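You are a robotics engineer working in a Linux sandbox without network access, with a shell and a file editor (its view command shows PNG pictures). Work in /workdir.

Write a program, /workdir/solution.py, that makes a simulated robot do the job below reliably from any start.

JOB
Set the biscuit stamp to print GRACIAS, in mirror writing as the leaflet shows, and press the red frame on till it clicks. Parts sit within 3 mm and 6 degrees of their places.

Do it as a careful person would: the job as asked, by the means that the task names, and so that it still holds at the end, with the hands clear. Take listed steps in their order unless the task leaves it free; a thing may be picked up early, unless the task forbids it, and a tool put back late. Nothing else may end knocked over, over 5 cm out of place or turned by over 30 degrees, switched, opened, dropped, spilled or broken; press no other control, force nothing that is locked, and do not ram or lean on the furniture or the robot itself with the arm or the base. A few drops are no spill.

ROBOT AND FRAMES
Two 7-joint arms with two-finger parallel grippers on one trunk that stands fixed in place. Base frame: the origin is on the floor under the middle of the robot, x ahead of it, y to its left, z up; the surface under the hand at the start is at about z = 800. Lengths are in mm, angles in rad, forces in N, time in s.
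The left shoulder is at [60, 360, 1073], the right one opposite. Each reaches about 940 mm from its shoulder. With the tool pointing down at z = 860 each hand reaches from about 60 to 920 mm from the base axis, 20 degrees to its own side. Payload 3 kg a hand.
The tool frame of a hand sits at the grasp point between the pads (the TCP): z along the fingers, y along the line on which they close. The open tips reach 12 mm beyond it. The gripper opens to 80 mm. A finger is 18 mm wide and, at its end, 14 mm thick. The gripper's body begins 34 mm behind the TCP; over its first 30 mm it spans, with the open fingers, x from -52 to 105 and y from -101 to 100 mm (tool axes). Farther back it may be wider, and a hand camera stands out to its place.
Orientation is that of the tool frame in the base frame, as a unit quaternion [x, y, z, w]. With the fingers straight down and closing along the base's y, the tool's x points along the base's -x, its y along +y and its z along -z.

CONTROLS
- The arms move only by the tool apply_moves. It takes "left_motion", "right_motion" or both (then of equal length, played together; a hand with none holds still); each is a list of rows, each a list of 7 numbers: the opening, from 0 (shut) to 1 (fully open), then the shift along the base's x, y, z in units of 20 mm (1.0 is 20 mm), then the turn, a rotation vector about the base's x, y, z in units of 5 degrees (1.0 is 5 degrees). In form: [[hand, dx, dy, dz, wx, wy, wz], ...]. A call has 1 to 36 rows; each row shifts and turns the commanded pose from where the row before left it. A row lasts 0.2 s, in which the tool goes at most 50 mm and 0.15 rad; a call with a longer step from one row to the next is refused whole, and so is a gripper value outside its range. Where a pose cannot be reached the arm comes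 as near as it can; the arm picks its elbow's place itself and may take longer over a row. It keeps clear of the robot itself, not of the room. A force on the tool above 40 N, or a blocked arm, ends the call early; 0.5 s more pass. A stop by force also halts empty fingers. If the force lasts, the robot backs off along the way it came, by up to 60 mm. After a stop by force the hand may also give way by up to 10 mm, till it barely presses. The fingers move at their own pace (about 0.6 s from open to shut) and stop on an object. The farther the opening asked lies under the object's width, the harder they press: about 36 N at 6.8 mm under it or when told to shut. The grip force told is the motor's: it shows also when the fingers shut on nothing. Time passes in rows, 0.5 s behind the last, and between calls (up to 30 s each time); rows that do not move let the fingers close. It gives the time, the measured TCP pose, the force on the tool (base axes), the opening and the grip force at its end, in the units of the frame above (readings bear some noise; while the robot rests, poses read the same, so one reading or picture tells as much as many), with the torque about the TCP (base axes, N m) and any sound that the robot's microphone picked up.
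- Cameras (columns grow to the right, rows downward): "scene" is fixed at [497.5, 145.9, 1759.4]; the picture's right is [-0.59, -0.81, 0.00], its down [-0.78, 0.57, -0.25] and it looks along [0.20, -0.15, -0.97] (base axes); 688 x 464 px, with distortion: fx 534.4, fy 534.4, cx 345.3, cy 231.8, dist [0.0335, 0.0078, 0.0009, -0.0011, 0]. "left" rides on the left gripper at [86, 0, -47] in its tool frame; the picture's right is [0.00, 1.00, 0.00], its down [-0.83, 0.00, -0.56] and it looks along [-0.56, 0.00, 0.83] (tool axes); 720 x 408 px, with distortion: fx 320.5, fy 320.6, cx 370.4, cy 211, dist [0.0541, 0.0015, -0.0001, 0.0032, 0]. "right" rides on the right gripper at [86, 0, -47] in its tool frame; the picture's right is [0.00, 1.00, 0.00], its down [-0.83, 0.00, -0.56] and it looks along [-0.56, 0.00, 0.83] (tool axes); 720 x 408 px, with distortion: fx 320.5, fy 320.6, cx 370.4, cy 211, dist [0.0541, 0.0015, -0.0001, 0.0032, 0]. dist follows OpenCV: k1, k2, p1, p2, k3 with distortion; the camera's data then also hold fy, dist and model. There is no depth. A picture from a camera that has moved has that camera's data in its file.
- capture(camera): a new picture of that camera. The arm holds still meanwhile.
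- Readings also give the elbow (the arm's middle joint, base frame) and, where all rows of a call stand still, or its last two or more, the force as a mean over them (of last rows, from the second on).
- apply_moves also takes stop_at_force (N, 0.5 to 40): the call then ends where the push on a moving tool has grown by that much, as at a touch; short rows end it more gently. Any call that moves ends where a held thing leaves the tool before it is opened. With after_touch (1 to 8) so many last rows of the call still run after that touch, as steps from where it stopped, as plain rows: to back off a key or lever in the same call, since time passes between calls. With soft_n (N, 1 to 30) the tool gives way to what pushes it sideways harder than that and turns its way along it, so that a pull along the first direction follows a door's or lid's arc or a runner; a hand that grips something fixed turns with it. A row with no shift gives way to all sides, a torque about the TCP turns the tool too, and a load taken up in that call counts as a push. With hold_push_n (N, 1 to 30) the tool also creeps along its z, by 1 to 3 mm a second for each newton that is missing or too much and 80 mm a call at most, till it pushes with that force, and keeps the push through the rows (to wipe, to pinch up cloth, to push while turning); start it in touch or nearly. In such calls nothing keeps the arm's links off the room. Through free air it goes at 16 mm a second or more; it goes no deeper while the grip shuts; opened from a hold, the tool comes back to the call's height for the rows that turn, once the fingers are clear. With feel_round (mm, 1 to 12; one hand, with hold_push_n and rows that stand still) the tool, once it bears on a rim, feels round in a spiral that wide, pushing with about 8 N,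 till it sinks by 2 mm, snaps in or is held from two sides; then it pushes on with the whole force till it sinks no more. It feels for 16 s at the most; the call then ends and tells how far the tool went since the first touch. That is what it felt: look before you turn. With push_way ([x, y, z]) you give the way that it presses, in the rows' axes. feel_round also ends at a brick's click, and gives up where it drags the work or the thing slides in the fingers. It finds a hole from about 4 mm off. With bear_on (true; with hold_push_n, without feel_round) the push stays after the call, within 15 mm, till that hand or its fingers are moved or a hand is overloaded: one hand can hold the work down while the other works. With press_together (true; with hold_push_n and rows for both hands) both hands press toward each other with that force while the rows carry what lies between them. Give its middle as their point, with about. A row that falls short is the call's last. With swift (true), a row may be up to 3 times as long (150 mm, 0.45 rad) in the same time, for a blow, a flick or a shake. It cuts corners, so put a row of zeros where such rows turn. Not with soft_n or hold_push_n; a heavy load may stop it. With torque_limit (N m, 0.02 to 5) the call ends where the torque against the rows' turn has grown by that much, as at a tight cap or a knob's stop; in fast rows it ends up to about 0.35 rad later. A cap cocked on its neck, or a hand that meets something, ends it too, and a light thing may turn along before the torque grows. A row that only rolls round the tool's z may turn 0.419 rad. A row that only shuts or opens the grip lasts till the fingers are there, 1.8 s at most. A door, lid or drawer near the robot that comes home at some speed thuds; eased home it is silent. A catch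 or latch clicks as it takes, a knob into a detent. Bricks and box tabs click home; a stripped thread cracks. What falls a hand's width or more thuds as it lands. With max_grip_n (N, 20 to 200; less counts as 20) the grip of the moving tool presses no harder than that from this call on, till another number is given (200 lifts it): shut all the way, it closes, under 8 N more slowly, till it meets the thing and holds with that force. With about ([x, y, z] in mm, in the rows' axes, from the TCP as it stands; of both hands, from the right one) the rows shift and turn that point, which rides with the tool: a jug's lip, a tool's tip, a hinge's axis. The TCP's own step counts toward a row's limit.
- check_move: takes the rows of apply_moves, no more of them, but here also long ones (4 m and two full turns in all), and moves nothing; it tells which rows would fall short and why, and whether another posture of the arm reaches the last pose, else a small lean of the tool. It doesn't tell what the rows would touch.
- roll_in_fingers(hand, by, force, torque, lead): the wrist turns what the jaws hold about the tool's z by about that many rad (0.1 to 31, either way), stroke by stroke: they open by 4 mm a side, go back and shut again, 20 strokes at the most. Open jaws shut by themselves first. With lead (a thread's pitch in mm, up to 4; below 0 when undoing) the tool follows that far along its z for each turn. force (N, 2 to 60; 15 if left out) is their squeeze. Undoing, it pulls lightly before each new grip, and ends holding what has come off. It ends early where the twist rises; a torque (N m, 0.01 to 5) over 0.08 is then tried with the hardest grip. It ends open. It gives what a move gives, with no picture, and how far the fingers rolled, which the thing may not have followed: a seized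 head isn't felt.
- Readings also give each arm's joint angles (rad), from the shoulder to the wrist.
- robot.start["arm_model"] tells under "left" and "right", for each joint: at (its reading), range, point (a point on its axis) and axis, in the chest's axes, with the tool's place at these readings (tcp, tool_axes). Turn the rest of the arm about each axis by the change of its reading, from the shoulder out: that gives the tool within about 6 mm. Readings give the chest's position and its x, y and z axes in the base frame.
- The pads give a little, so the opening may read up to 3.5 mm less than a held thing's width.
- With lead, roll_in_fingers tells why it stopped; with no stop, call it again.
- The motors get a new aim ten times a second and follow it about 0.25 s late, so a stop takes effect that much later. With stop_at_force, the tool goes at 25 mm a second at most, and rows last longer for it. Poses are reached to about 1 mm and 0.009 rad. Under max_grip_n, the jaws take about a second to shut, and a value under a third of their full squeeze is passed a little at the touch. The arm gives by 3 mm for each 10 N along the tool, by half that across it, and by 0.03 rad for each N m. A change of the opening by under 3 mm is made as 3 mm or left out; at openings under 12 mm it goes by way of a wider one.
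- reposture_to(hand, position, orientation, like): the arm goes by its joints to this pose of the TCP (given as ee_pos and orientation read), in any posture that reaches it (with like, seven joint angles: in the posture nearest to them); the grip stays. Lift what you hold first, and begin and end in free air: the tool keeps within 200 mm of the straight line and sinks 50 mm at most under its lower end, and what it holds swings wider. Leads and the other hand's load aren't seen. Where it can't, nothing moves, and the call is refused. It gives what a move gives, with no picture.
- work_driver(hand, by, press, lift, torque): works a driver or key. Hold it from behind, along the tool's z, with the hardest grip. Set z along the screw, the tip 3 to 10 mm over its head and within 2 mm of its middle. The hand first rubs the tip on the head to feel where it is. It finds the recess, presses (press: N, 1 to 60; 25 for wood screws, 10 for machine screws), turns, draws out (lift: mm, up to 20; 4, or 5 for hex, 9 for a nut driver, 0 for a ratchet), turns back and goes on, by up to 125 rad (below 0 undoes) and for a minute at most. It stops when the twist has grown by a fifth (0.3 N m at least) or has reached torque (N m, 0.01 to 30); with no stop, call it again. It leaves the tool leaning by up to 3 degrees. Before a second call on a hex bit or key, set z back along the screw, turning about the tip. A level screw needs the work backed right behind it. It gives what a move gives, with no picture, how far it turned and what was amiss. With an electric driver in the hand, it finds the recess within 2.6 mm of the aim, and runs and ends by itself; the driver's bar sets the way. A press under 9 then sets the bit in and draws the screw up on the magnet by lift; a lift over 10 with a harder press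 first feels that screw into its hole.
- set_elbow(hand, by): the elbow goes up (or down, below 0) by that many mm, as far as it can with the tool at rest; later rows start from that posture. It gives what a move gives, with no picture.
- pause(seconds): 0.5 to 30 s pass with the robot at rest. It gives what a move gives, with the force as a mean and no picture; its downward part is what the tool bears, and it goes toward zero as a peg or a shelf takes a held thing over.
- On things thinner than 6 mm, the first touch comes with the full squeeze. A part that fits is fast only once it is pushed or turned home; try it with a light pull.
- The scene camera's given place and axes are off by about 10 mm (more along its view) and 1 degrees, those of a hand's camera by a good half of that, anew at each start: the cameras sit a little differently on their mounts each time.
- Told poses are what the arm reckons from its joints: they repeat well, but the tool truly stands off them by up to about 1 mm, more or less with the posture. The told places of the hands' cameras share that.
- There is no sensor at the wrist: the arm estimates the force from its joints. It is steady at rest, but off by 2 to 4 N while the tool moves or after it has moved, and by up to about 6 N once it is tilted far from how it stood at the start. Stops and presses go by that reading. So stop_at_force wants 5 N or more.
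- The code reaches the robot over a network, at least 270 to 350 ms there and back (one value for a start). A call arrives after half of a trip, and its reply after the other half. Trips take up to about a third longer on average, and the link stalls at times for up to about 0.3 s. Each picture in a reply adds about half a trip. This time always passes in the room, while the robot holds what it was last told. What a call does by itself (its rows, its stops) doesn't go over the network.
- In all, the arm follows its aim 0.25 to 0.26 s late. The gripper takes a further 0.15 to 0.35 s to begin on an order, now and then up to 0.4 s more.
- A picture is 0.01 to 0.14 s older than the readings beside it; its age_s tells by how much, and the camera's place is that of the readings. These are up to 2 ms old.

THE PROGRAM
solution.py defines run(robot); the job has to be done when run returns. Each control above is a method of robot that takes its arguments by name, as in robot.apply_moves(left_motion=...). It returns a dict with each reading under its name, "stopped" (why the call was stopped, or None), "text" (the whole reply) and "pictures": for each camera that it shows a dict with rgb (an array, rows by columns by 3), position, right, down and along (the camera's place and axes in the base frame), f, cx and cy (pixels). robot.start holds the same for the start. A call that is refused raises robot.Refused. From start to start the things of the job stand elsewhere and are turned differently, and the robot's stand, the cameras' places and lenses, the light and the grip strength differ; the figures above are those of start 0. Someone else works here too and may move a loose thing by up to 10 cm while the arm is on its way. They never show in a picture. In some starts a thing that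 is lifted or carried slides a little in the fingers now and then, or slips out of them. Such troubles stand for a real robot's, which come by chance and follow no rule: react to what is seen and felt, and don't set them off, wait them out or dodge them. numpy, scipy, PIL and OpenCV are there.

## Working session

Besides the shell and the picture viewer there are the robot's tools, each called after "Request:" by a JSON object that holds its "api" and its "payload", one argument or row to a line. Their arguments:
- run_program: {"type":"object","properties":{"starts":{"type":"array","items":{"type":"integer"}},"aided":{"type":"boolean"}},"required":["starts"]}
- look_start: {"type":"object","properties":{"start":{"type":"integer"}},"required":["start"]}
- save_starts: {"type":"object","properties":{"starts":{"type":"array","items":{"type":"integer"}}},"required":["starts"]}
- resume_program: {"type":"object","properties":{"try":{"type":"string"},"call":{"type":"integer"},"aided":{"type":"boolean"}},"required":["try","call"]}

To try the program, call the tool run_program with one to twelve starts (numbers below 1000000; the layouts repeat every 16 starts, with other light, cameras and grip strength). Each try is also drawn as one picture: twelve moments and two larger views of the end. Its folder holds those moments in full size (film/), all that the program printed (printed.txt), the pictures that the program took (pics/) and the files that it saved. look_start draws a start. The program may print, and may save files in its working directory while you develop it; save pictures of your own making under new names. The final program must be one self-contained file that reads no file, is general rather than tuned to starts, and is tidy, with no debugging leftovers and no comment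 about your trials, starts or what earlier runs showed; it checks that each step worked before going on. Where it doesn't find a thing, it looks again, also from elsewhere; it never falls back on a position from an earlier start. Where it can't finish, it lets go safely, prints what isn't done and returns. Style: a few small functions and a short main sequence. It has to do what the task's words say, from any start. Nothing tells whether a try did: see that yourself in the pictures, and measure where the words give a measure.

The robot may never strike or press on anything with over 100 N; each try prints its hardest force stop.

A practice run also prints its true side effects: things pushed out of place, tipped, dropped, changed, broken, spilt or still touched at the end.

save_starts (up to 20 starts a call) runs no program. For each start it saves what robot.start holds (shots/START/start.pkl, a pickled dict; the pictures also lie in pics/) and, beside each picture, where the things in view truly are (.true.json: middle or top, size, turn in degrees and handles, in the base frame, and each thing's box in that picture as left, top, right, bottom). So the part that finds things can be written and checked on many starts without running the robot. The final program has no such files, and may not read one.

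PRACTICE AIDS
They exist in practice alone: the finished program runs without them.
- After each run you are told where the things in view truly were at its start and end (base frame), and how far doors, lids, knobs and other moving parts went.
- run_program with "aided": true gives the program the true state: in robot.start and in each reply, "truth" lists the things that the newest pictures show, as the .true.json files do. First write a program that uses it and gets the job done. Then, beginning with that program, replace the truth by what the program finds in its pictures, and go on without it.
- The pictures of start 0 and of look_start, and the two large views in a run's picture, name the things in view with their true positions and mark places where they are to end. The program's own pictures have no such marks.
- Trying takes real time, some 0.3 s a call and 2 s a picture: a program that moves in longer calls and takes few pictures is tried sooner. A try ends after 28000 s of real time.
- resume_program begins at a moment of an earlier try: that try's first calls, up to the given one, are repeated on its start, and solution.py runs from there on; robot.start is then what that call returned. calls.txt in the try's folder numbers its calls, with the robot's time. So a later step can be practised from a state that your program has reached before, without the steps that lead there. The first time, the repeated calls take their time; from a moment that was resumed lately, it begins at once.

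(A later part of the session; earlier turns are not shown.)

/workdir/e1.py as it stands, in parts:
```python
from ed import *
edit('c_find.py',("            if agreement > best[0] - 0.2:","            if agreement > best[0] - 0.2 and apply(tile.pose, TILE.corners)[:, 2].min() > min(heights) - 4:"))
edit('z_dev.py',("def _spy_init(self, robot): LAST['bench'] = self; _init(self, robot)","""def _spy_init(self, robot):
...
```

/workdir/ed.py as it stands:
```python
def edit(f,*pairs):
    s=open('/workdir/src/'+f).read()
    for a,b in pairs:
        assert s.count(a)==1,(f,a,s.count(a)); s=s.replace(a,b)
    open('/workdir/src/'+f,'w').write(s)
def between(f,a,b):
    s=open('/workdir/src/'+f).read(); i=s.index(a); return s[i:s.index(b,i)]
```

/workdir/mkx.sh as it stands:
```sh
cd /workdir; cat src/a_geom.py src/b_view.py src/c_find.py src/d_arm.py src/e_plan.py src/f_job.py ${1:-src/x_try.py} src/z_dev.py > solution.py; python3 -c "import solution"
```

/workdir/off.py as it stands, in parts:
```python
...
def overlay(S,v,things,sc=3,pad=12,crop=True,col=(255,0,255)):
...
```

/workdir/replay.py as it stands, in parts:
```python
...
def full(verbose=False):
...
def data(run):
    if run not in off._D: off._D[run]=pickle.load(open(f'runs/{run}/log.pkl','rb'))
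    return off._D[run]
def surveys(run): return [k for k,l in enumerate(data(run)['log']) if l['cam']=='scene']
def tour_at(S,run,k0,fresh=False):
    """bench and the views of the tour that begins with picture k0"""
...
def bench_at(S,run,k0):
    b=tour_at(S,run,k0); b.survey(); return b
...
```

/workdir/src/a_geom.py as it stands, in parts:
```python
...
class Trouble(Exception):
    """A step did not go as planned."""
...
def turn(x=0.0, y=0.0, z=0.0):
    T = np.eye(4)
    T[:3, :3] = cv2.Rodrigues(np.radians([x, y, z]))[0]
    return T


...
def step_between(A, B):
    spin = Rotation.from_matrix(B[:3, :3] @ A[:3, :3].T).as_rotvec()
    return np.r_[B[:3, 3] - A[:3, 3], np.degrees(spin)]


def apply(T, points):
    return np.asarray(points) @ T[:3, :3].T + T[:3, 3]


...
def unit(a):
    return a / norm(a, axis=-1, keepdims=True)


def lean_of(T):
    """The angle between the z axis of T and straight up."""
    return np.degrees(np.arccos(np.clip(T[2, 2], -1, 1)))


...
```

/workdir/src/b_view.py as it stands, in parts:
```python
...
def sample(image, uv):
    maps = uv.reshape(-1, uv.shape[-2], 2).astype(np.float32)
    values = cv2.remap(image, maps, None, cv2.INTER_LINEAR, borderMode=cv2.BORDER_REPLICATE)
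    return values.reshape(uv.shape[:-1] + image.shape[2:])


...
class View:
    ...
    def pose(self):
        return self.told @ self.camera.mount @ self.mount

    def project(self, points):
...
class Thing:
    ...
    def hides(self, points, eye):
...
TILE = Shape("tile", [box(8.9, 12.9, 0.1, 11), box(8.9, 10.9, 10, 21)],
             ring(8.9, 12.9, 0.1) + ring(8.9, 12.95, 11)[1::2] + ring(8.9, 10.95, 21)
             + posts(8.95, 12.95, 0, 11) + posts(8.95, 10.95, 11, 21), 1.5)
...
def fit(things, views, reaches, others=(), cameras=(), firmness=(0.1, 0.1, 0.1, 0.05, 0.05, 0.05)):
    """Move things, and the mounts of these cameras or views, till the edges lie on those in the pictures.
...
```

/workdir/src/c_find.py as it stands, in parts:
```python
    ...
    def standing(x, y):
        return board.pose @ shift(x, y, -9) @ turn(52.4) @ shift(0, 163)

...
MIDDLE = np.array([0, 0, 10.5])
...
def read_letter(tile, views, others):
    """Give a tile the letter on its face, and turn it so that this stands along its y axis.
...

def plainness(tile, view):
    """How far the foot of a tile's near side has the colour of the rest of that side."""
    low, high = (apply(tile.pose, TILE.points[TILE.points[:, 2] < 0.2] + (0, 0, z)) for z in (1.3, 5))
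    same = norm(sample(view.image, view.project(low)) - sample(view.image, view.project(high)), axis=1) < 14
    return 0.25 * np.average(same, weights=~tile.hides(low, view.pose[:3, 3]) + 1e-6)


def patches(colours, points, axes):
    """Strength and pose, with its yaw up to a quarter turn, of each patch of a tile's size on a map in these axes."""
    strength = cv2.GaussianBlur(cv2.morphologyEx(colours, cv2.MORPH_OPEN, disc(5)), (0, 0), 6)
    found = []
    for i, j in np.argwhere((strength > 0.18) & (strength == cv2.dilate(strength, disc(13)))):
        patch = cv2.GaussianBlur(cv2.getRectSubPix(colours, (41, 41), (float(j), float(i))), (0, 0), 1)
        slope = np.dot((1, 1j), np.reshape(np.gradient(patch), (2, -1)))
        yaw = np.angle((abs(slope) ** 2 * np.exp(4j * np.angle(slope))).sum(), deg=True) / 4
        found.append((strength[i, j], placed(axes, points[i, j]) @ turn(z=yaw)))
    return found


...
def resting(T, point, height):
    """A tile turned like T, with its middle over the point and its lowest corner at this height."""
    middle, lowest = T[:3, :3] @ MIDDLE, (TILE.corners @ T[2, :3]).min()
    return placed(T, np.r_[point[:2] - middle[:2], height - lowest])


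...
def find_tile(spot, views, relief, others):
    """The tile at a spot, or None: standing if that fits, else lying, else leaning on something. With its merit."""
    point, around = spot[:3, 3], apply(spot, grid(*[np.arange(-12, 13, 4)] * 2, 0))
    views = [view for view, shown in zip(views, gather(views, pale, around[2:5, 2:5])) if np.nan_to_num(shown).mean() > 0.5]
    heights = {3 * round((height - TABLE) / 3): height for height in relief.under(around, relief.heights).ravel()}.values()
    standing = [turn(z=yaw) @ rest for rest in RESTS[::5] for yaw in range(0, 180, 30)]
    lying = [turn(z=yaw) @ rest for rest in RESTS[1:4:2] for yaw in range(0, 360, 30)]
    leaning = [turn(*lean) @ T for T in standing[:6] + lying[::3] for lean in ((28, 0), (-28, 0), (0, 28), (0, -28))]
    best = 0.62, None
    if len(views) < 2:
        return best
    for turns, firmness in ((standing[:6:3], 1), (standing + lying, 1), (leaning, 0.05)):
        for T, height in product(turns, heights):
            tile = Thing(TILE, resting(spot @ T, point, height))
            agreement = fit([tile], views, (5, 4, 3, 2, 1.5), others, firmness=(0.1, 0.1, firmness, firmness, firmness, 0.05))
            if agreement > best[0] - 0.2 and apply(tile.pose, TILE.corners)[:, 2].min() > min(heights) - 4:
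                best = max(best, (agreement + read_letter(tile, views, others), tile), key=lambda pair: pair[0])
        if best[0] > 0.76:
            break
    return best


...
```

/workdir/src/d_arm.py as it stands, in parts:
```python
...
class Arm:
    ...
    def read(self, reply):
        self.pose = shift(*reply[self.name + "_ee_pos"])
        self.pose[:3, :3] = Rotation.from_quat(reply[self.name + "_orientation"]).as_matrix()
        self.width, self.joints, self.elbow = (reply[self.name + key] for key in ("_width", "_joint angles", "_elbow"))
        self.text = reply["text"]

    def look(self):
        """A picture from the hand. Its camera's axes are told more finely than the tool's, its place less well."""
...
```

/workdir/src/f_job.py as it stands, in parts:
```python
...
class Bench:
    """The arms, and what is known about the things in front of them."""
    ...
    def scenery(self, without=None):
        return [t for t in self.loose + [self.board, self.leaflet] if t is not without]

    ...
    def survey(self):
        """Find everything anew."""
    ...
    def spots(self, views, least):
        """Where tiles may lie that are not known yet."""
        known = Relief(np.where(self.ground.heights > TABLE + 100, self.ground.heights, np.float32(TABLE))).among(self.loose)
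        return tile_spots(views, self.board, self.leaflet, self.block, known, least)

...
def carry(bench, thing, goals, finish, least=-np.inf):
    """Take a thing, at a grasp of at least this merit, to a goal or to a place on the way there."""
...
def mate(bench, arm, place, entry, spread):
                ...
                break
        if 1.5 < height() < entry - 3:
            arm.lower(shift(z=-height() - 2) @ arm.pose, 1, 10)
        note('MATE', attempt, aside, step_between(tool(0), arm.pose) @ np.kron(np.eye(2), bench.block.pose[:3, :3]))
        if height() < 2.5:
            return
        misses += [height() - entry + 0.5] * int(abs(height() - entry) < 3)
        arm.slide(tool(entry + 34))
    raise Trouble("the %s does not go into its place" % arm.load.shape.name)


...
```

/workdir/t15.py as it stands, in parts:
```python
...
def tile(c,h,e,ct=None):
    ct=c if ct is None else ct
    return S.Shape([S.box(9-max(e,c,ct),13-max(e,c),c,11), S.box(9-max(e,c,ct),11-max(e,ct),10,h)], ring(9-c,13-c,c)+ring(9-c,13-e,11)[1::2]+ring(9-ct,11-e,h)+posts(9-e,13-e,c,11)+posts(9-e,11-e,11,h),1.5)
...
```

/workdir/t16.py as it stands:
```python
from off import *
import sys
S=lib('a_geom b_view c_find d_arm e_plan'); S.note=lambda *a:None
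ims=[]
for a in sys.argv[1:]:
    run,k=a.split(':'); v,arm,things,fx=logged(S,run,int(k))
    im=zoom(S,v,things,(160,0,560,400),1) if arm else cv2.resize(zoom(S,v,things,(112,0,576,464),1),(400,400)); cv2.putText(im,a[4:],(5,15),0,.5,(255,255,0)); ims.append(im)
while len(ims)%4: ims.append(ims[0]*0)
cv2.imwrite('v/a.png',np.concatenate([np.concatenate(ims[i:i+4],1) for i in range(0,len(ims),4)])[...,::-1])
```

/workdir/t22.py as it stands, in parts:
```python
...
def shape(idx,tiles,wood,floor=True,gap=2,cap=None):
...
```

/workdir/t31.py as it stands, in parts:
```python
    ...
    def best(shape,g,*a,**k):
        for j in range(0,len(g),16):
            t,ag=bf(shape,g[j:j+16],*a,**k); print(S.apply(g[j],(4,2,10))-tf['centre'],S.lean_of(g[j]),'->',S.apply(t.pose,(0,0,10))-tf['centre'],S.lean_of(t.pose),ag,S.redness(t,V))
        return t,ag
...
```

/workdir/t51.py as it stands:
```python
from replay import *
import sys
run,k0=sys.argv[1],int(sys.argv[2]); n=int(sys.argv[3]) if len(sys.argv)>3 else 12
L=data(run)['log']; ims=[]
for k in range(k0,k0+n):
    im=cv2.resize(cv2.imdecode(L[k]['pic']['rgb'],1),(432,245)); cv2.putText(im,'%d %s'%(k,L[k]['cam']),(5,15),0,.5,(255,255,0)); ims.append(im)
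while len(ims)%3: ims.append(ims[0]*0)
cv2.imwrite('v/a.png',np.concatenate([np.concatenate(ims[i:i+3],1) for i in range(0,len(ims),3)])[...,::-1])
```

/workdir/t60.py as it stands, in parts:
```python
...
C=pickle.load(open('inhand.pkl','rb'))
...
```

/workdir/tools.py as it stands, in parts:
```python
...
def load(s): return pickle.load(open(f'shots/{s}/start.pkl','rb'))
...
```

View /workdir/v/a.png

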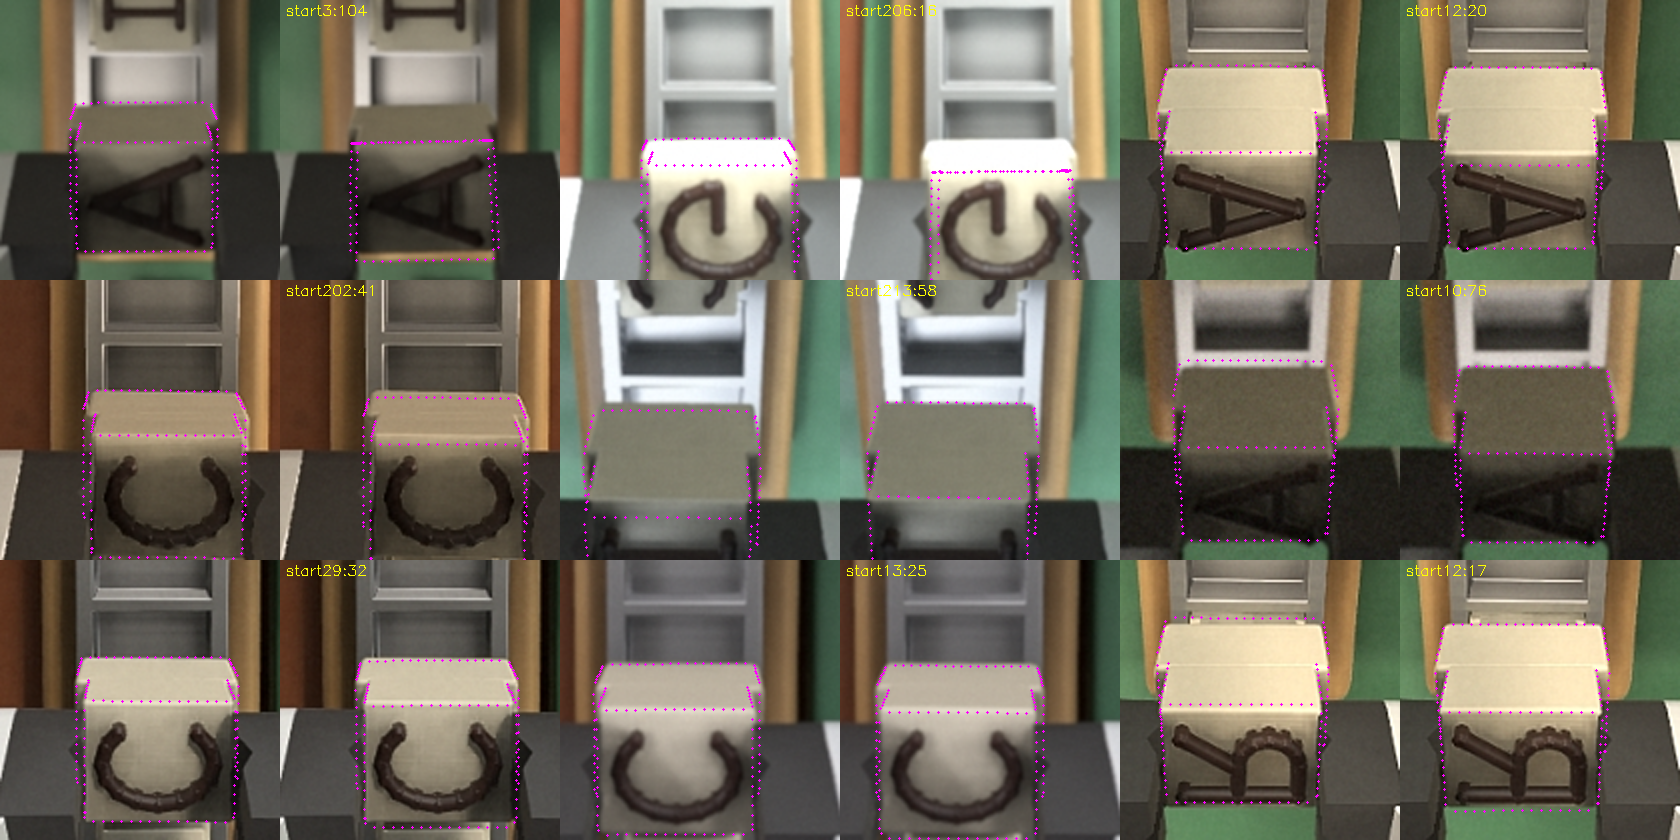

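```bash
cd /workdir && export OMP_NUM_THREADS=1 OPENBLAS_NUM_THREADS=1 && python3 - <<'E'
from ed import *
edit('c_find.py',
(between('c_find.py','def plainness','def patches'),'''def plainness(tile, view):
    """How far the picture has one colour just inside the lower edge of a tile."""
    foot = apply(tile.pose, TILE.points[TILE.points[:, 2] < 0.2])
    uv = view.project(foot)
    inward = unit(view.project(foot + tile.pose[:3, 2]) - uv)
    same = norm(sample(view.image, uv + 3 * inward) - sample(view.image, uv + 7 * inward), axis=1) < 14
    return 0.2 * np.average(same, weights=~tile.hides(foot, view.pose[:3, 3]) + 1e-6)


'''))
E
python3 t60.py ih1.npy > o1.txt; python3 - <<'E'
import numpy as np,pickle
np.set_printoptions(suppress=True,precision=2,linewidth=200)
a,b=np.load('ih0.npy'),np.load('ih1.npy'); C=pickle.load(open('inhand.pkl','rb'))
for p,q in zip(a,b):
    if abs(p[5:8]-q[5:8]).max()>0.7: print(C[int(p[0])]['run'],C[int(p[0])]['k'],p[2:8],'->',q[2:])
print((abs(a[:,2]-.7)>.7).sum(),(abs(b[:,2]-.7)>.7).sum())
E
```

```text
021_start10 80 [ 2.1   0.1   0.69  2.04 -0.06  4.11] -> [ 1.5   1.4   0.53  0.2   0.52 -0.01  0.  ]
021_start11 43 [ 2.2   0.2   0.61 -0.06  0.81  0.  ] -> [ 1.   -0.7   0.74 -0.95  0.53  0.19  1.  ]
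021_start11 48 [ 1.   -0.8   0.65 -0.34 -0.34  0.02] -> [ 0.9  -0.9   0.8  -1.39  0.6   0.53  1.  ]
021_start12 17 [ 1.8  -4.    0.63 -0.3  -0.19  0.01] -> [ 0.6  -2.8   0.59 -0.25 -1.15 -0.    1.  ]
023_start14 21 [ 1.8   0.    0.7  -0.09  0.42 -0.01] -> [ 0.8  -1.    0.67 -0.13 -0.53 -0.    1.  ]
025_start1 77 [ 2.7   1.2   0.62 -0.18  0.89  0.01] -> [ 1.3  -0.1   0.72 -1.27  0.77  0.21  1.  ]
025_start1 88 [ 2.4   1.1   0.6  -0.09  1.07  0.02] -> [ 1.1  -0.1   0.6  -0.19  0.13  0.01  1.  ]
025_start2 23 [ 2.5   1.    0.54 -0.13  1.1   0.  ] -> [ 0.4  -0.6   0.66 -1.47  0.48  0.06  1.  ]
028_start29 26 [1.1  0.   0.66 0.01 0.18 0.  ] -> [ 0.5  -0.6   0.59 -0.11 -0.53  0.01  1.  ]
033_start202 29 [ 2.3  -0.5   0.62 -0.22  1.48 -0.01] -> [ 0.6  -2.1   0.57 -0.06  0.01 -0.    0.  ]
033_start208 44 [1.8  0.2  0.72 0.91 0.43 3.51] -> [ 0.2  -0.6   0.54 -0.3  -0.9   0.02  0.  ]
033_start208 45 [ 2.1   0.1   0.61 -0.06  0.02  0.01] -> [ 0.5  -0.7   0.66 -2.01 -0.4  -2.53  0.  ]
033_start208 46 [ 2.1   0.1   0.63 -0.08  0.05  0.01] -> [ 0.5  -0.7   0.64 -1.98 -0.41 -2.57  0.  ]
033_start208 47 [ 2.1   0.    0.66 -0.01 -0.02  0.01] -> [ 0.5  -2.4   0.66 -0.13 -0.37  7.24  0.  ]
033_start208 48 [ 2.1   0.    0.62  0.01 -0.01  0.  ] -> [ 0.4  -2.5   0.64  0.02 -0.46  7.61  0.  ]
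033_start208 49 [ 2.1   0.    0.62  0.02 -0.01  0.01] -> [ 0.5  -2.5   0.65  0.09 -0.51  7.7   0.  ]
033_start208 50 [ 2.    0.    0.65 -0.05  0.01  0.01] -> [ 0.6  -1.5   0.49 -0.3  -1.46 -0.01  0.  ]
033_start208 51 [ 2.1  -0.1   0.63 -0.03  0.02  0.01] -> [ 0.5  -0.8   0.66 -1.91 -0.41 -2.64  0.  ]
033_start208 52 [2.1  0.   0.64 0.   0.02 0.  ] -> [ 0.5  -0.7   0.65 -1.85 -0.45 -2.63  0.  ]
033_start208 53 [2.1  0.   0.63 0.   0.01 0.  ] -> [ 0.5  -0.8   0.68 -1.96 -0.4  -2.63  0.  ]
033_start208 54 [ 2.1   0.1   0.68  0.03 -0.03  0.  ] -> [ 0.5  -0.7   0.65 -1.82 -0.51 -2.64  0.  ]
033_start208 55 [2.1  0.   0.63 0.01 0.   0.  ] -> [ 0.5  -0.8   0.64 -1.88 -0.48 -2.66  0.  ]
44 25
```

```bash
cd /workdir && export OMP_NUM_THREADS=1 OPENBLAS_NUM_THREADS=1 && sed -n '/^347\/103/,/^405/p' runs/033_start208/notes.txt | cut -c1-170 | head -40; rm -f v/a.png; python3 t16.py 033_start208:69 033_start208:70 033_start208:71 033_start208:73 033_start208:81 033_start208:101 033_start208:108 033_start208:123
```

```text
347/103 921s   spot [-65.8 -77.5 48.8] 0.62
347/103 921s   spot [-45.8 -92.5 65.9] 0.62
347/103 921s CLOSER [-45.8 -92.5 65.9]
357/107 981s   spot [-63.8 -77.4 48.9] 0.71 None [-60.4 -80.4 11.2] 3.61
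357/107 981s SURVEY PESAU? (0 1 2 3)
357/107 981s ROOM block for tile ?
357/107 981s PLAN block right (56 68 0.00 True) 0.10 0.05 True
360/108 1016s track block 0.79 [-0.5 0.1 -0.0 0.1 0.0 -0.1] 0.03
362/108 1021s at True [-0.2 0.1 -0.8 -0.1 0.2 0.0]
363/108 1023s width 56.00 56
366/108 1030s down True [-0.2 -0.1 0.5 -0.2 -0.4 0.1]
369/109 1033s track block 0.76 [0.0 -0.2 -0.1 -0.1 0.0 -0.0] 0.57
397/122 1101s survey block 0.68 [80.3 60.4 38.8 -0.5 -0.7 149.9]
397/122 1101s survey frame 0.73 [-189.9 -168.9 -5.3 -9.5 -18.8 124.5]
397/122 1101s   spot [332.0 21.0 3.0] 0.66 I [331.3 25.8 -1.8] 1.38
397/122 1101s SURVEY PESAUI (0 1 2 3)
397/122 1101s DRAG tile I right 80 [5.2 47.3 13.1 2.1 7.7 -15.0] [-60.0 -0.8 -0.1]
399/123 1121s track tile I 0.60 [-1.7 0.2 0.0 -0.0 -0.0 -1.2] 0.03
401/123 1126s touch False [1.0 0.3 3.3 -0.3 0.0 0.3]
402/123 1132s dragged [-58.9 -1.1 2.8 -0.6 -0.2 0.4] (right_force: [2.1, -0.7, 5.9])
404/124 1133s track tile I 0.72 [2.1 -0.5 0.0 -0.0 0.0 -1.3] 0.07
404/124 1133s PLAN tile I right (22 34 0.00 True) 0.07 0.89 True
407/125 1138s track tile I 0.71 [0.2 0.0 0.0 -0.0 -0.0 0.5] 0.09
409/125 1142s at True [-0.2 0.6 -0.3 0.0 -0.1 -0.1]
410/125 1144s width 21.20 22
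413/126 1151s load 0.50 [-0.3 0.0 2.1 0.3 0.0 -0.5] alt 0.61 [-0.9 2.8 1.3] 0.50
413/126 1151s track block 0.78 [-0.2 0.1 0.0 0.1 -0.0 0.1] 0.86
417/126 1159s MATE 0 [0.0 0.0] [-0.6 0.3 0.4 -0.1 0.0 -0.2]
420/127 1162s track block 0.74 [0.2 0.4 0.0 0.1 -0.0 0.0] 0.81
420/127 1162s PLAN tile A right (22 34 0.00 True) 10.00 10.02 True
422/128 1166s track tile A 0.70 [-0.6 0.3 -0.0 0.0 0.0 -0.4] 0.02
424/128 1171s at True [0.2 0.3 -0.5 0.0 0.1 0.0]
425/128 1172s width 21.10 22
428/129 1177s load 0.70 [0.2 -0.1 -0.1 -0.3 0.0 0.3] alt 0.72 [0.5 -0.2 0.4] 0.70
428/129 1177s track block 0.80 [0.2 -0.2 -0.0 -0.0 0.1 0.0] 0.78
432/129 1186s MATE 0 [0.0 0.0] [-0.1 -0.4 0.5 0.1 0.2 0.0]
435/130 1188s track block 0.84 [-0.1 0.1 0.0 0.1 0.0 -0.0] 0.74
435/130 1188s PLAN tile S right (22 34 0.00 True) 10.00 10.00 True
438/131 1196s track tile S 0.67 [0.2 -0.5 -0.0 -0.0 -0.0 -0.1] 0.03
440/131 1200s at True [-0.5 -0.3 0.1 -0.3 0.2 -0.1]
```

View /workdir/v/a.png

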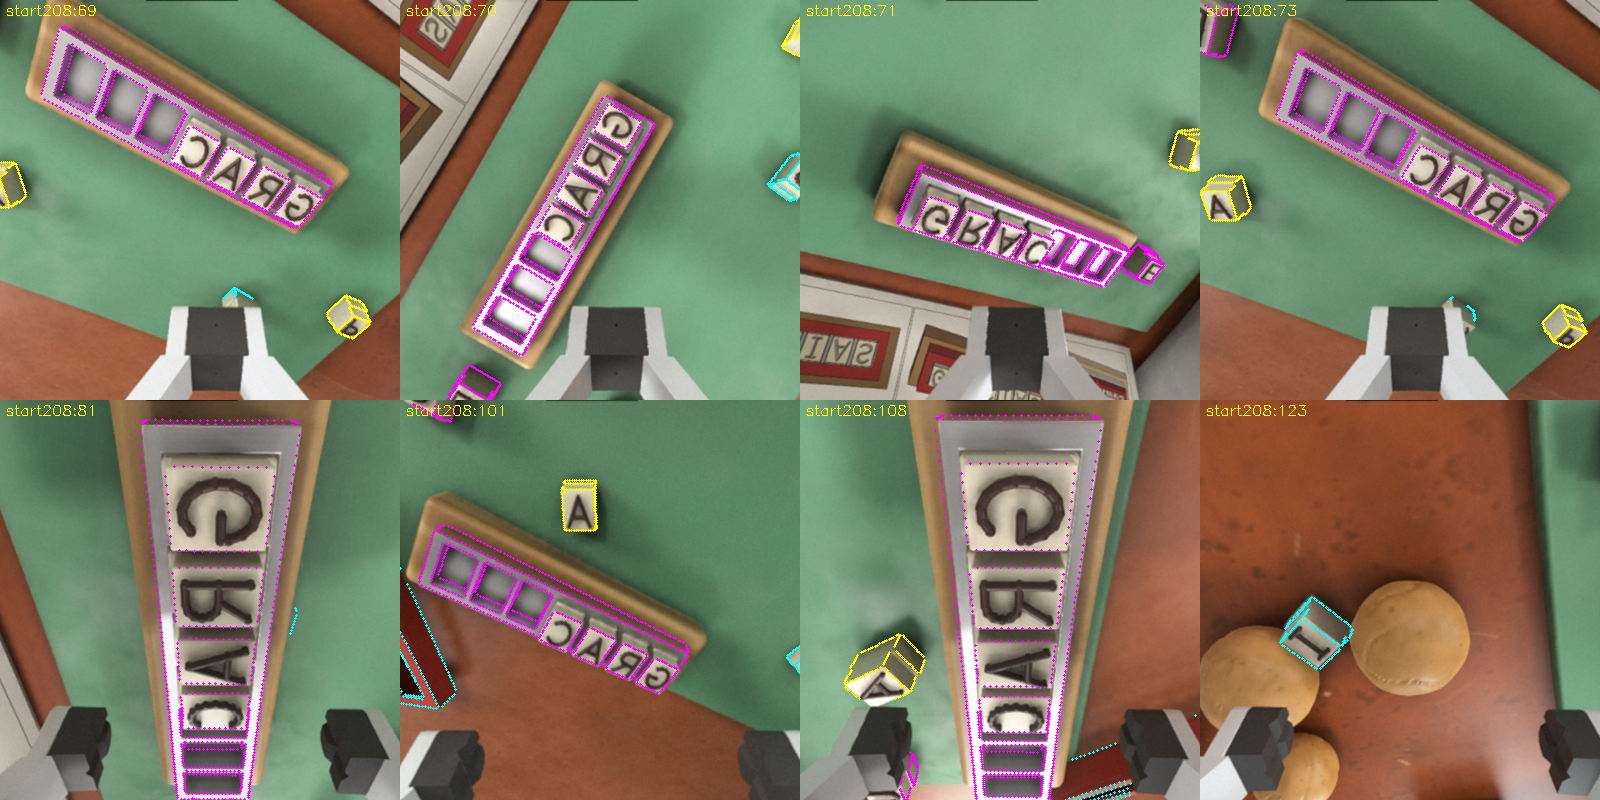

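```bash
cd /workdir && export OMP_NUM_THREADS=1 OPENBLAS_NUM_THREADS=1 && cat replay.py t55.py; rm -f v/a.png; python3 t51.py 033_start208 83 17
```

```text
# offline replay of logged surveys
from off import *
import off, re
def full(verbose=False):
    S=lib('a_geom b_view c_find d_arm e_plan f_job')
    def f(x):
        if isinstance(x,(tuple,list)): return '('+' '.join(map(f,x))+')'
        if isinstance(x,np.ndarray): return '['+' '.join('%.1f'%v for v in x.ravel())+']'
        return '%.2f'%x if isinstance(x,float) else str(x)
    S.note=(lambda *a:print(' '.join(map(f,a)))) if verbose else (lambda *a:None)
    S.kind=lambda t:'tile '+(t.letter or '?') if t.shape is S.TILE else t.shape.name
    return S
def data(run):
    if run not in off._D: off._D[run]=pickle.load(open(f'runs/{run}/log.pkl','rb'))
    return off._D[run]
def surveys(run): return [k for k,l in enumerate(data(run)['log']) if l['cam']=='scene']
def tour_at(S,run,k0,fresh=False):
    """bench and the views of the tour that begins with picture k0"""
    D=data(run)
    class R:
        start=D['start'] if 'left' in D['start'].get('pictures',{}) else pickle.load(open('shots/%s/start.pkl'%run.split('start')[1],'rb'))
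        def capture(s,camera): return dict(pictures={camera:s.pic})
    r=R(); b=S.Bench(r); A={a.name:a for a in b.arms}; views=[]; T={}
    for c in [b.scene]+[a.camera for a in b.arms]:
        if not fresh: c.mount,c.cast=cams(D['log'][k0]['st'],c.name)
    new=int(run[:3])>28
    for l in D['log'][k0:k0+11+2*new]:
        r.pic=dict(l['pic']); r.pic['rgb']=cv2.imdecode(r.pic['rgb'],1)
        if l['cam']=='scene':
            views.append(b.scene.look())
            for a in b.arms: a.read(l['r']); a.mask(views[0])
        else: A[l['cam']].read(l['r']); views.append(A[l['cam']].look())
        views[-1].raw=r.pic['rgb']
        for t in l['truth'] or []: T[(t['name'],tuple(np.round(np.array(t['centre'])/5)))]=t
    for a in b.arms: a.pose=S.shift(620,480*a.side,1130)@S.turn(z=-90*a.side)@S.DOWN; a.width=80
    b.truth=list(T.values()); b.views=views; b.tour=lambda *a:list(views); b.look_round=lambda *a:[S.copy(views[0])]
    return b
def bench_at(S,run,k0):
    b=tour_at(S,run,k0); b.survey(); return b
def topview(S,b,name='v/a.png',extra=()):
    """relief in board axes"""
    P=S.apply(b.board.pose,S.grid(np.arange(-460,460),np.arange(-400,300),0)); r=b.relief(); h=r.under(P,r.heights)
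    im=cv2.applyColorMap(np.uint8(np.clip((h-800)*2,0,255)),cv2.COLORMAP_JET).transpose(1,0,2)[::-1].copy()
    for t in b.loose:
        p=S.apply(S.inv(b.board.pose),t.place); cv2.putText(im,S.kind(t).replace('tile ',''),(int(p[0]+470),int(300-p[1])),0,.5,(255,255,255))
    return im
# survey regression: run[:i,j] ...
from replay import *
import sys
S=full()
for a in sys.argv[1:]:
    run,_,sel=a.partition(':'); ks=surveys(run)
    for i in ([int(x) for x in sel.split(',')] if sel else [0]):
        N=[]; S.note=lambda *a:N.append(a)
        try: b=bench_at(S,run,ks[i])
        except S.Trouble as e: print(run,i,e); continue
        P=S.apply(b.board.pose,S.grid(np.arange(-330,400,2),np.arange(-300,-100,2),0)); junk=(b.ground.under(P,b.ground.heights)>820).sum()*4
        P=S.apply(b.board.pose,S.grid(np.arange(250,400,2),np.arange(0,150,2),0)); dough=(b.ground.under(P,b.ground.heights)>820).sum()*4
        print(run,i,''.join(sorted(t.letter or '?' for t in b.tiles())),sorted(b.letters),'B%.2f F%.2f'%tuple(n[2] for n in N if n[0]=='survey'),'closer',sum(n[0]=='CLOSER' for n in N),'false',sum(n[0]=='  spot' and len(n)==3 for n in N),'junk',junk,'dough',dough,flush=True)
    off._D.clear()
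```

View /workdir/v/a.png

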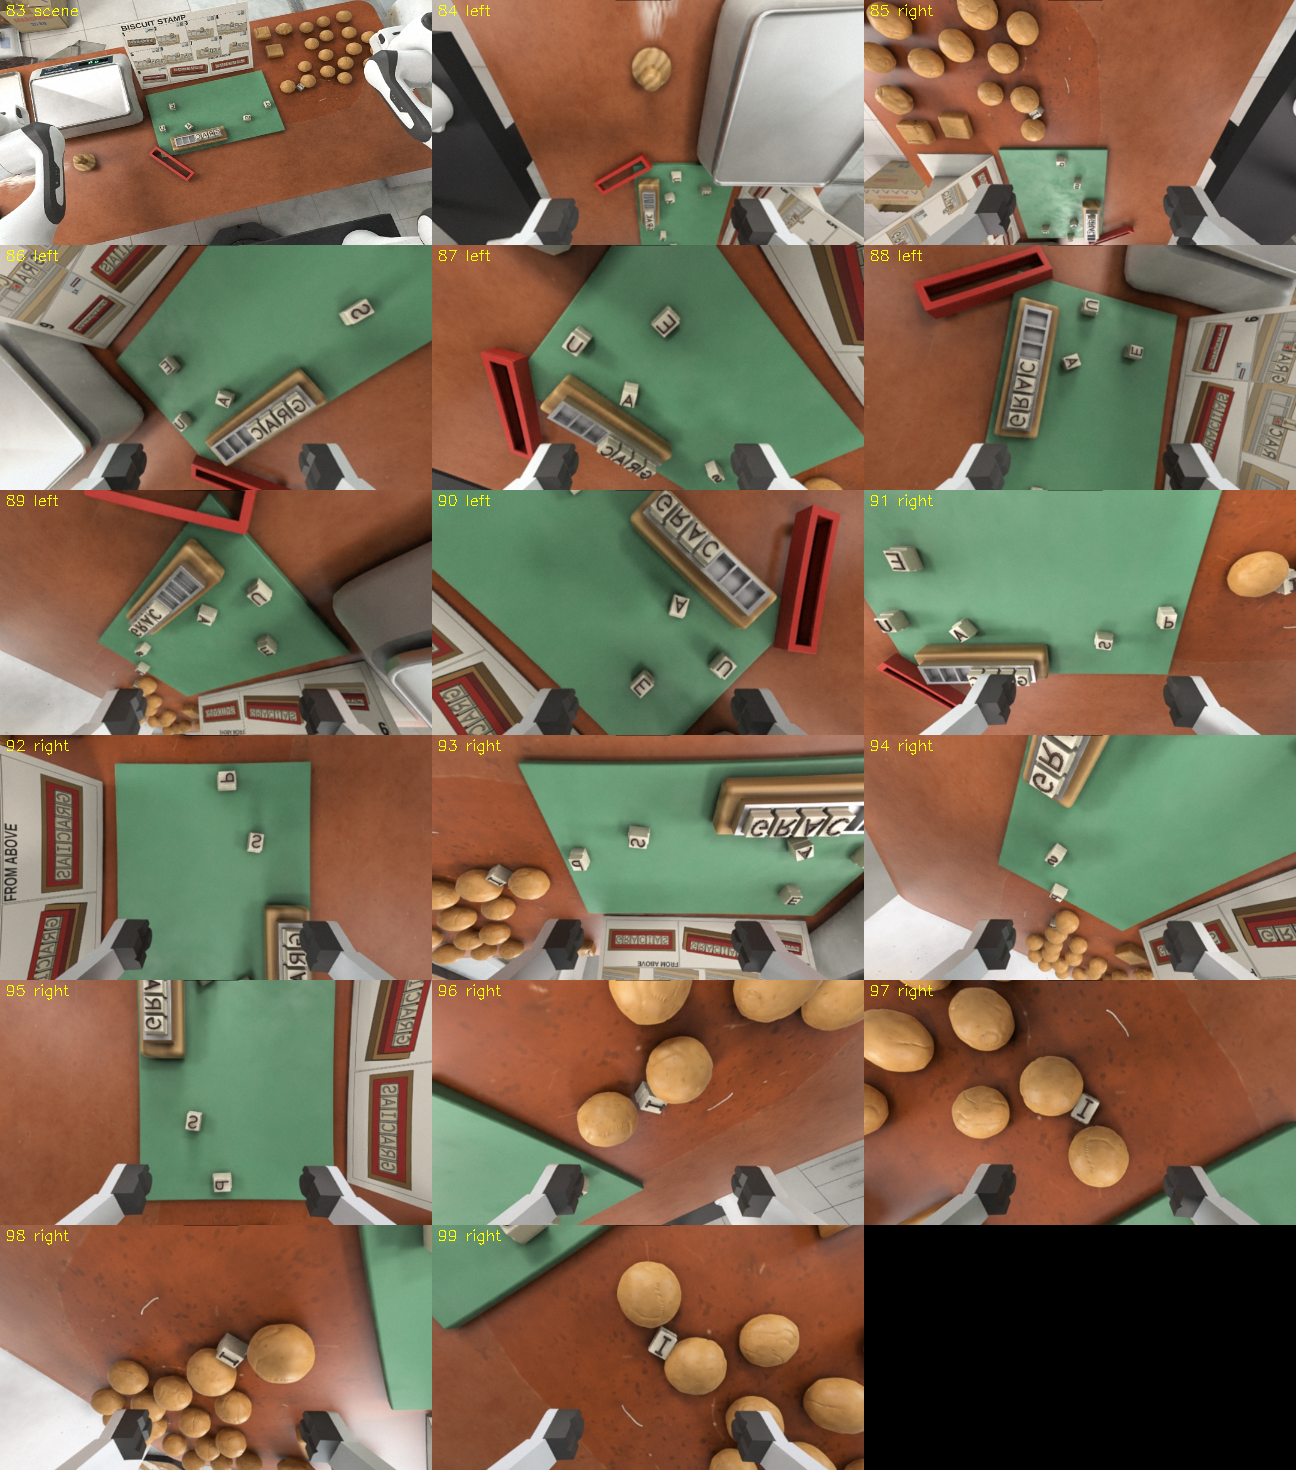

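```bash
cd /workdir && export OMP_NUM_THREADS=1 OPENBLAS_NUM_THREADS=1 && cat > t63.py <<'E'
from replay import *
S=full(True); run='033_start208'; b=tour_at(S,run,83); L=data(run)['log']
def close(ks):
    out=[]
    for k in ks:
        l=L[k]; a=[a for a in b.arms if a.name==l['cam']][0]; pic=dict(l['pic']); pic['rgb']=cv2.imdecode(pic['rgb'],1); a.robot.pic=pic; a.read(l['r']); out.append(a.look()); out[-1].raw=pic['rgb']
    return out
cl=close(range(96,100)); srch=S.Bench.search; b.search=lambda v:None; b.survey()
S.fit(b.loose+[b.board],cl,(4,3,2,2),b.scenery(),cl,firmness=(30,)*6)
print([S.step_between(np.eye(4),v.mount) for v in cl])
V=b.views+cl; sp=[s for s in b.spots(V,0)]; print([S.apply(S.inv(b.board.pose),s[:3,3]).round() for s in sp])
spot=sp[0]; res=[]
for vs,name in ((V,'all'),(cl,'close')):
  res=[]
  for yaw,lean,h in S.product(range(0,180,30),S.LEANS,(800,806)):
    t=S.Thing(S.TILE,S.resting(spot@S.turn(z=yaw)@lean,spot[:3,3],h)); a=S.fit([t],vs,(8,6,5,4,3,2,1.5),b.scenery(),firmness=(.1,.1,.05,.05,.05,.05)); r=S.read_letter(t,vs,b.scenery()); res.append((a+r,a,t))
  res.sort(key=lambda r:-r[0])
  for m,a,t in res[:4]: print(name,'%.2f %.2f'%(m,a),t.letter,S.apply(S.inv(b.board.pose)@t.pose,S.MIDDLE),S.lean_of(t.pose))
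t=res[0][2]
cv2.imwrite('v/a.png',np.concatenate([cv2.resize(overlay(S,v,[t],5,20),(380,380)) for v in cl],1)[...,::-1])
E
rm -f v/a.png; python3 t63.py
```

```text
survey block 0.76 [-79.8 -99.4 39.0 -0.1 -0.2 179.9]
survey frame 0.80 [-189.8 -169.0 -5.4 -9.4 -18.7 124.7]
  spot [332.0 20.0 2.9] 0.62
SURVEY PESAU (0 1 2 3)
[array([-0.15, -0.61, -0.09,  0.06,  0.  , -0.01]), array([-0.13, -0.22,  0.14,  0.03, -0.02, -0.  ]), array([ 0.04,  0.01, -0.19, -0.03,  0.03, -0.02]), array([ 0.23, -0.09,  0.2 , -0.02,  0.02,  0.02])]
[array([331.,  21.,   3.]), array([-60., -78.,  49.]), array([ -71., -121.,   49.]), array([-45., -94.,  66.])]
all 0.82 0.64 I [330.61  26.3   -1.38] 1.619327846854448
all 0.82 0.64 I [330.61  26.26  -1.34] 1.6601584381646466
all 0.76 0.59 I [330.61  25.92  -1.19] 4.190581729007662
all 0.57 0.44 I [331.07  24.78   0.22] 14.877071399675597
close 0.77 0.59 I [330.66  26.04  -1.45] 3.3654374685535564
close 0.67 0.48 I [331.53  24.64  -1.4 ] 1.4391999408054916
close 0.64 0.50 I [331.19  24.67   0.48] 16.078042777345992
close 0.59 0.46 I [328.18  24.31   2.01] 15.488683280344505
```

View /workdir/v/a.png

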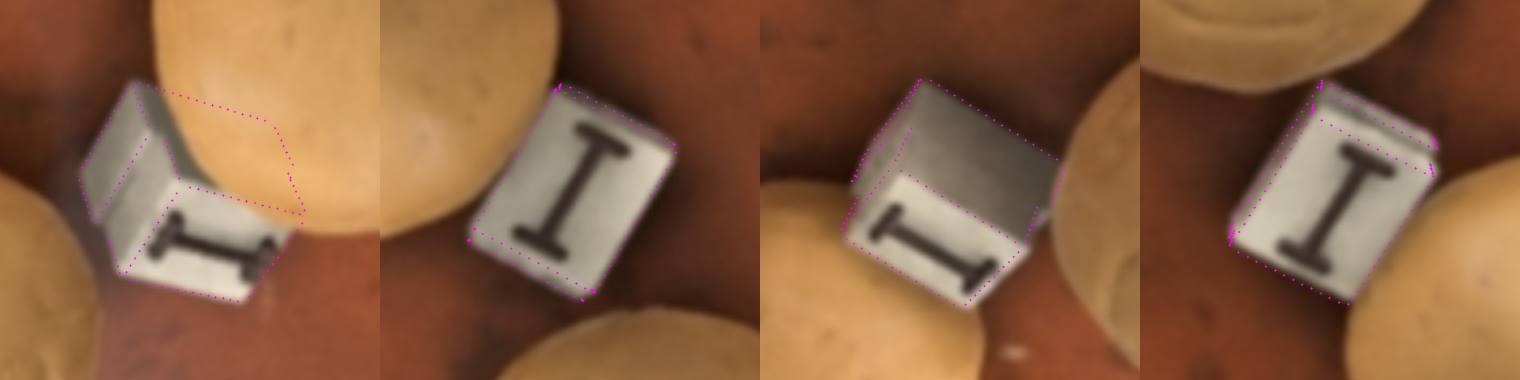

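```bash
cd /workdir && export OMP_NUM_THREADS=1 OPENBLAS_NUM_THREADS=1 && R="033_start202 033_start203 033_start205 033_start206 033_start208:0,2,3,4 033_start211 033_start213:0,2,3 028_start19 028_start20 028_start25 028_start26 028_start30 025_start1:0,1,2 025_start4:0,1,2 021_start8 021_start7 021_start6" && (time python3 t55.py $R > o0.txt 2>&1 &) ; sleep 5; python3 - <<'E'
from ed import *
edit('c_find.py',
("""    for turns, firmness in ((standing[:6:3], 1), (standing + lying, 1), (leaning, 0.05)):
""","""    for turns, firm, reach in ((standing[:6:3], 1, 5), (standing + lying, 1, 8), (leaning, 0.05, 5)):
"""),
("""            agreement = fit([tile], views, (5, 4, 3, 2, 1.5), others, firmness=(0.1, 0.1, firmness, firmness, firmness, 0.05))
            if agreement > best[0] - 0.2 and apply(tile.pose, TILE.corners)[:, 2].min() > min(heights) - 4:
""","""            agreement = fit([tile], views, (reach, 5, 3, 2, 1.5), others, firmness=(0.1, 0.1, firm, firm, firm, 0.05))
            middle = apply(tile.pose, MIDDLE)
            buried = apply(tile.pose, TILE.corners)[:, 2].min() < min(heights) - 4 or any(o.hides([middle], middle)[0] for o in others)
            if agreement > best[0] - 0.2 and not buried:
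"""))
edit('f_job.py',
("""    raise Trouble("the %s does not go into its place" % arm.load.shape.name)
""","""    thing = arm.load
    carry(bench, thing, None, set_down)
    raise Trouble("the %s does not go into its place" % thing.shape.name)
"""))
E
time timeout 570 python3 t55.py $R > o1.txt 2>&1; paste -d'\n' o0.txt o1.txt | cut -c1-90
```

```text
033_start202 0 AACEGIPRSU [] B0.75 F0.82 closer 0 false 0 junk 0 dough 7792
033_start202 0 AACEGIPRSU [] B0.75 F0.82 closer 0 false 0 junk 0 dough 7792
033_start203 0 ?AACEIPRSU [] B0.69 F0.74 closer 1 false 0 junk 0 dough 7552
033_start203 0 ?AACEIPRSU [] B0.69 F0.74 closer 1 false 0 junk 0 dough 7552
033_start205 0 ?ACEGIPRSU [] B0.77 F0.85 closer 1 false 0 junk 0 dough 8000
033_start205 0 ?ACEGIPRSU [] B0.77 F0.85 closer 1 false 0 junk 0 dough 8000
033_start206 0 AACEGIPRSU [] B0.60 F0.71 closer 0 false 0 junk 0 dough 8016
033_start206 0 AACEGIPRSU [] B0.60 F0.71 closer 0 false 0 junk 0 dough 8016
033_start208 0 AACEGIPRSU [] B0.75 F0.76 closer 0 false 0 junk 0 dough 8016
033_start208 0 AACEGIPRSU [] B0.75 F0.76 closer 0 false 0 junk 0 dough 7968
033_start208 2 AEPSU [0, 1, 2, 3] B0.74 F0.75 closer 4 false 7 junk 0 dough 8116
033_start208 2 AEPSU [0, 1, 2, 3] B0.74 F0.75 closer 4 false 7 junk 0 dough 8096
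033_start208 3 AEIPSU [0, 1, 2, 3] B0.76 F0.80 closer 1 false 1 junk 0 dough 7524
033_start208 3 AEIPSU [0, 1, 2, 3] B0.76 F0.80 closer 0 false 0 junk 0 dough 7376
033_start208 4 AEIPSU [0, 1, 2, 3] B0.68 F0.73 closer 0 false 0 junk 0 dough 7412
033_start208 4 AEIPSU [0, 1, 2, 3] B0.68 F0.73 closer 0 false 0 junk 0 dough 7404
033_start211 0 ?AACEGIPSU [] B0.74 F0.79 closer 1 false 0 junk 0 dough 7632
033_start211 0 ?AACEGIPSU [] B0.74 F0.79 closer 1 false 0 junk 0 dough 7632
033_start213 0 ?AACEGPRSU [] B0.73 F0.79 closer 1 false 0 junk 0 dough 7840
033_start213 0 ?AACEGPRSU [] B0.73 F0.79 closer 1 false 0 junk 0 dough 7840
033_start213 2 EPSU [0, 1, 2, 3, 4, 5] B0.74 F0.81 closer 0 false 1 junk 0 dough 7760
033_start213 2 EPSU [0, 1, 2, 3, 4, 5] B0.74 F0.81 closer 0 false 2 junk 0 dough 7784
033_start213 3 EPSU [0, 1, 2, 3, 4, 5] B0.71 F0.77 closer 0 false 1 junk 0 dough 7704
033_start213 3 ?EPU [0, 1, 2, 3, 4, 5] B0.71 F0.77 closer 1 false 1 junk 0 dough 7816
028_start19 0 ?AACEGIPSU [] B0.81 F0.84 closer 1 false 0 junk 0 dough 8576
028_start19 0 ?AACEGIPSU [] B0.81 F0.84 closer 1 false 0 junk 0 dough 8576
real	9m30.012s
user	9m21.835s
sys	0m2.414s
```

```bash
cd /workdir && export OMP_NUM_THREADS=1 OPENBLAS_NUM_THREADS=1 && pkill -f t55.py; cat > t64.py <<'E'
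from replay import *
import sys
S=full(True)
for a in sys.argv[1:]:
    run,i=a.split(':'); b=bench_at(S,run,surveys(run)[int(i)])
E
python3 t64.py 033_start213:3; grep -a "^312/90" runs/033_start213/notes.txt
```

```text
survey block 0.71 [-0.6 59.8 39.0 0.3 -0.0 0.3]
survey frame 0.77 [59.3 -181.9 -11.9 -0.2 -0.1 4.0]
  spot [34.0 18.0 15.0] 0.71 None [35.0 18.5 8.8] 90.29
  spot [204.0 219.0 3.3] 0.62
CLOSER [34.0 18.0 15.0]
  spot [34.0 18.0 15.0] 0.78 None [34.6 18.6 8.7] 90.11
SURVEY PUE? (0 1 2 3 4 5)
312/90 778s survey block 0.71 [-0.5 59.8 39.0 0.3 -0.0 0.3]
312/90 778s survey frame 0.77 [59.3 -181.9 -11.9 -0.2 -0.1 4.0]
312/90 778s   spot [34.0 18.0 15.0] 0.73 S [35.5 18.7 8.9] 91.69
312/90 778s   spot [204.0 219.0 3.3] 0.62
312/90 778s SURVEY PUES (0 1 2 3 4 5)
312/90 778s PLAN tile S left (22 34 0.00 True) 40.00 30.00 False
```

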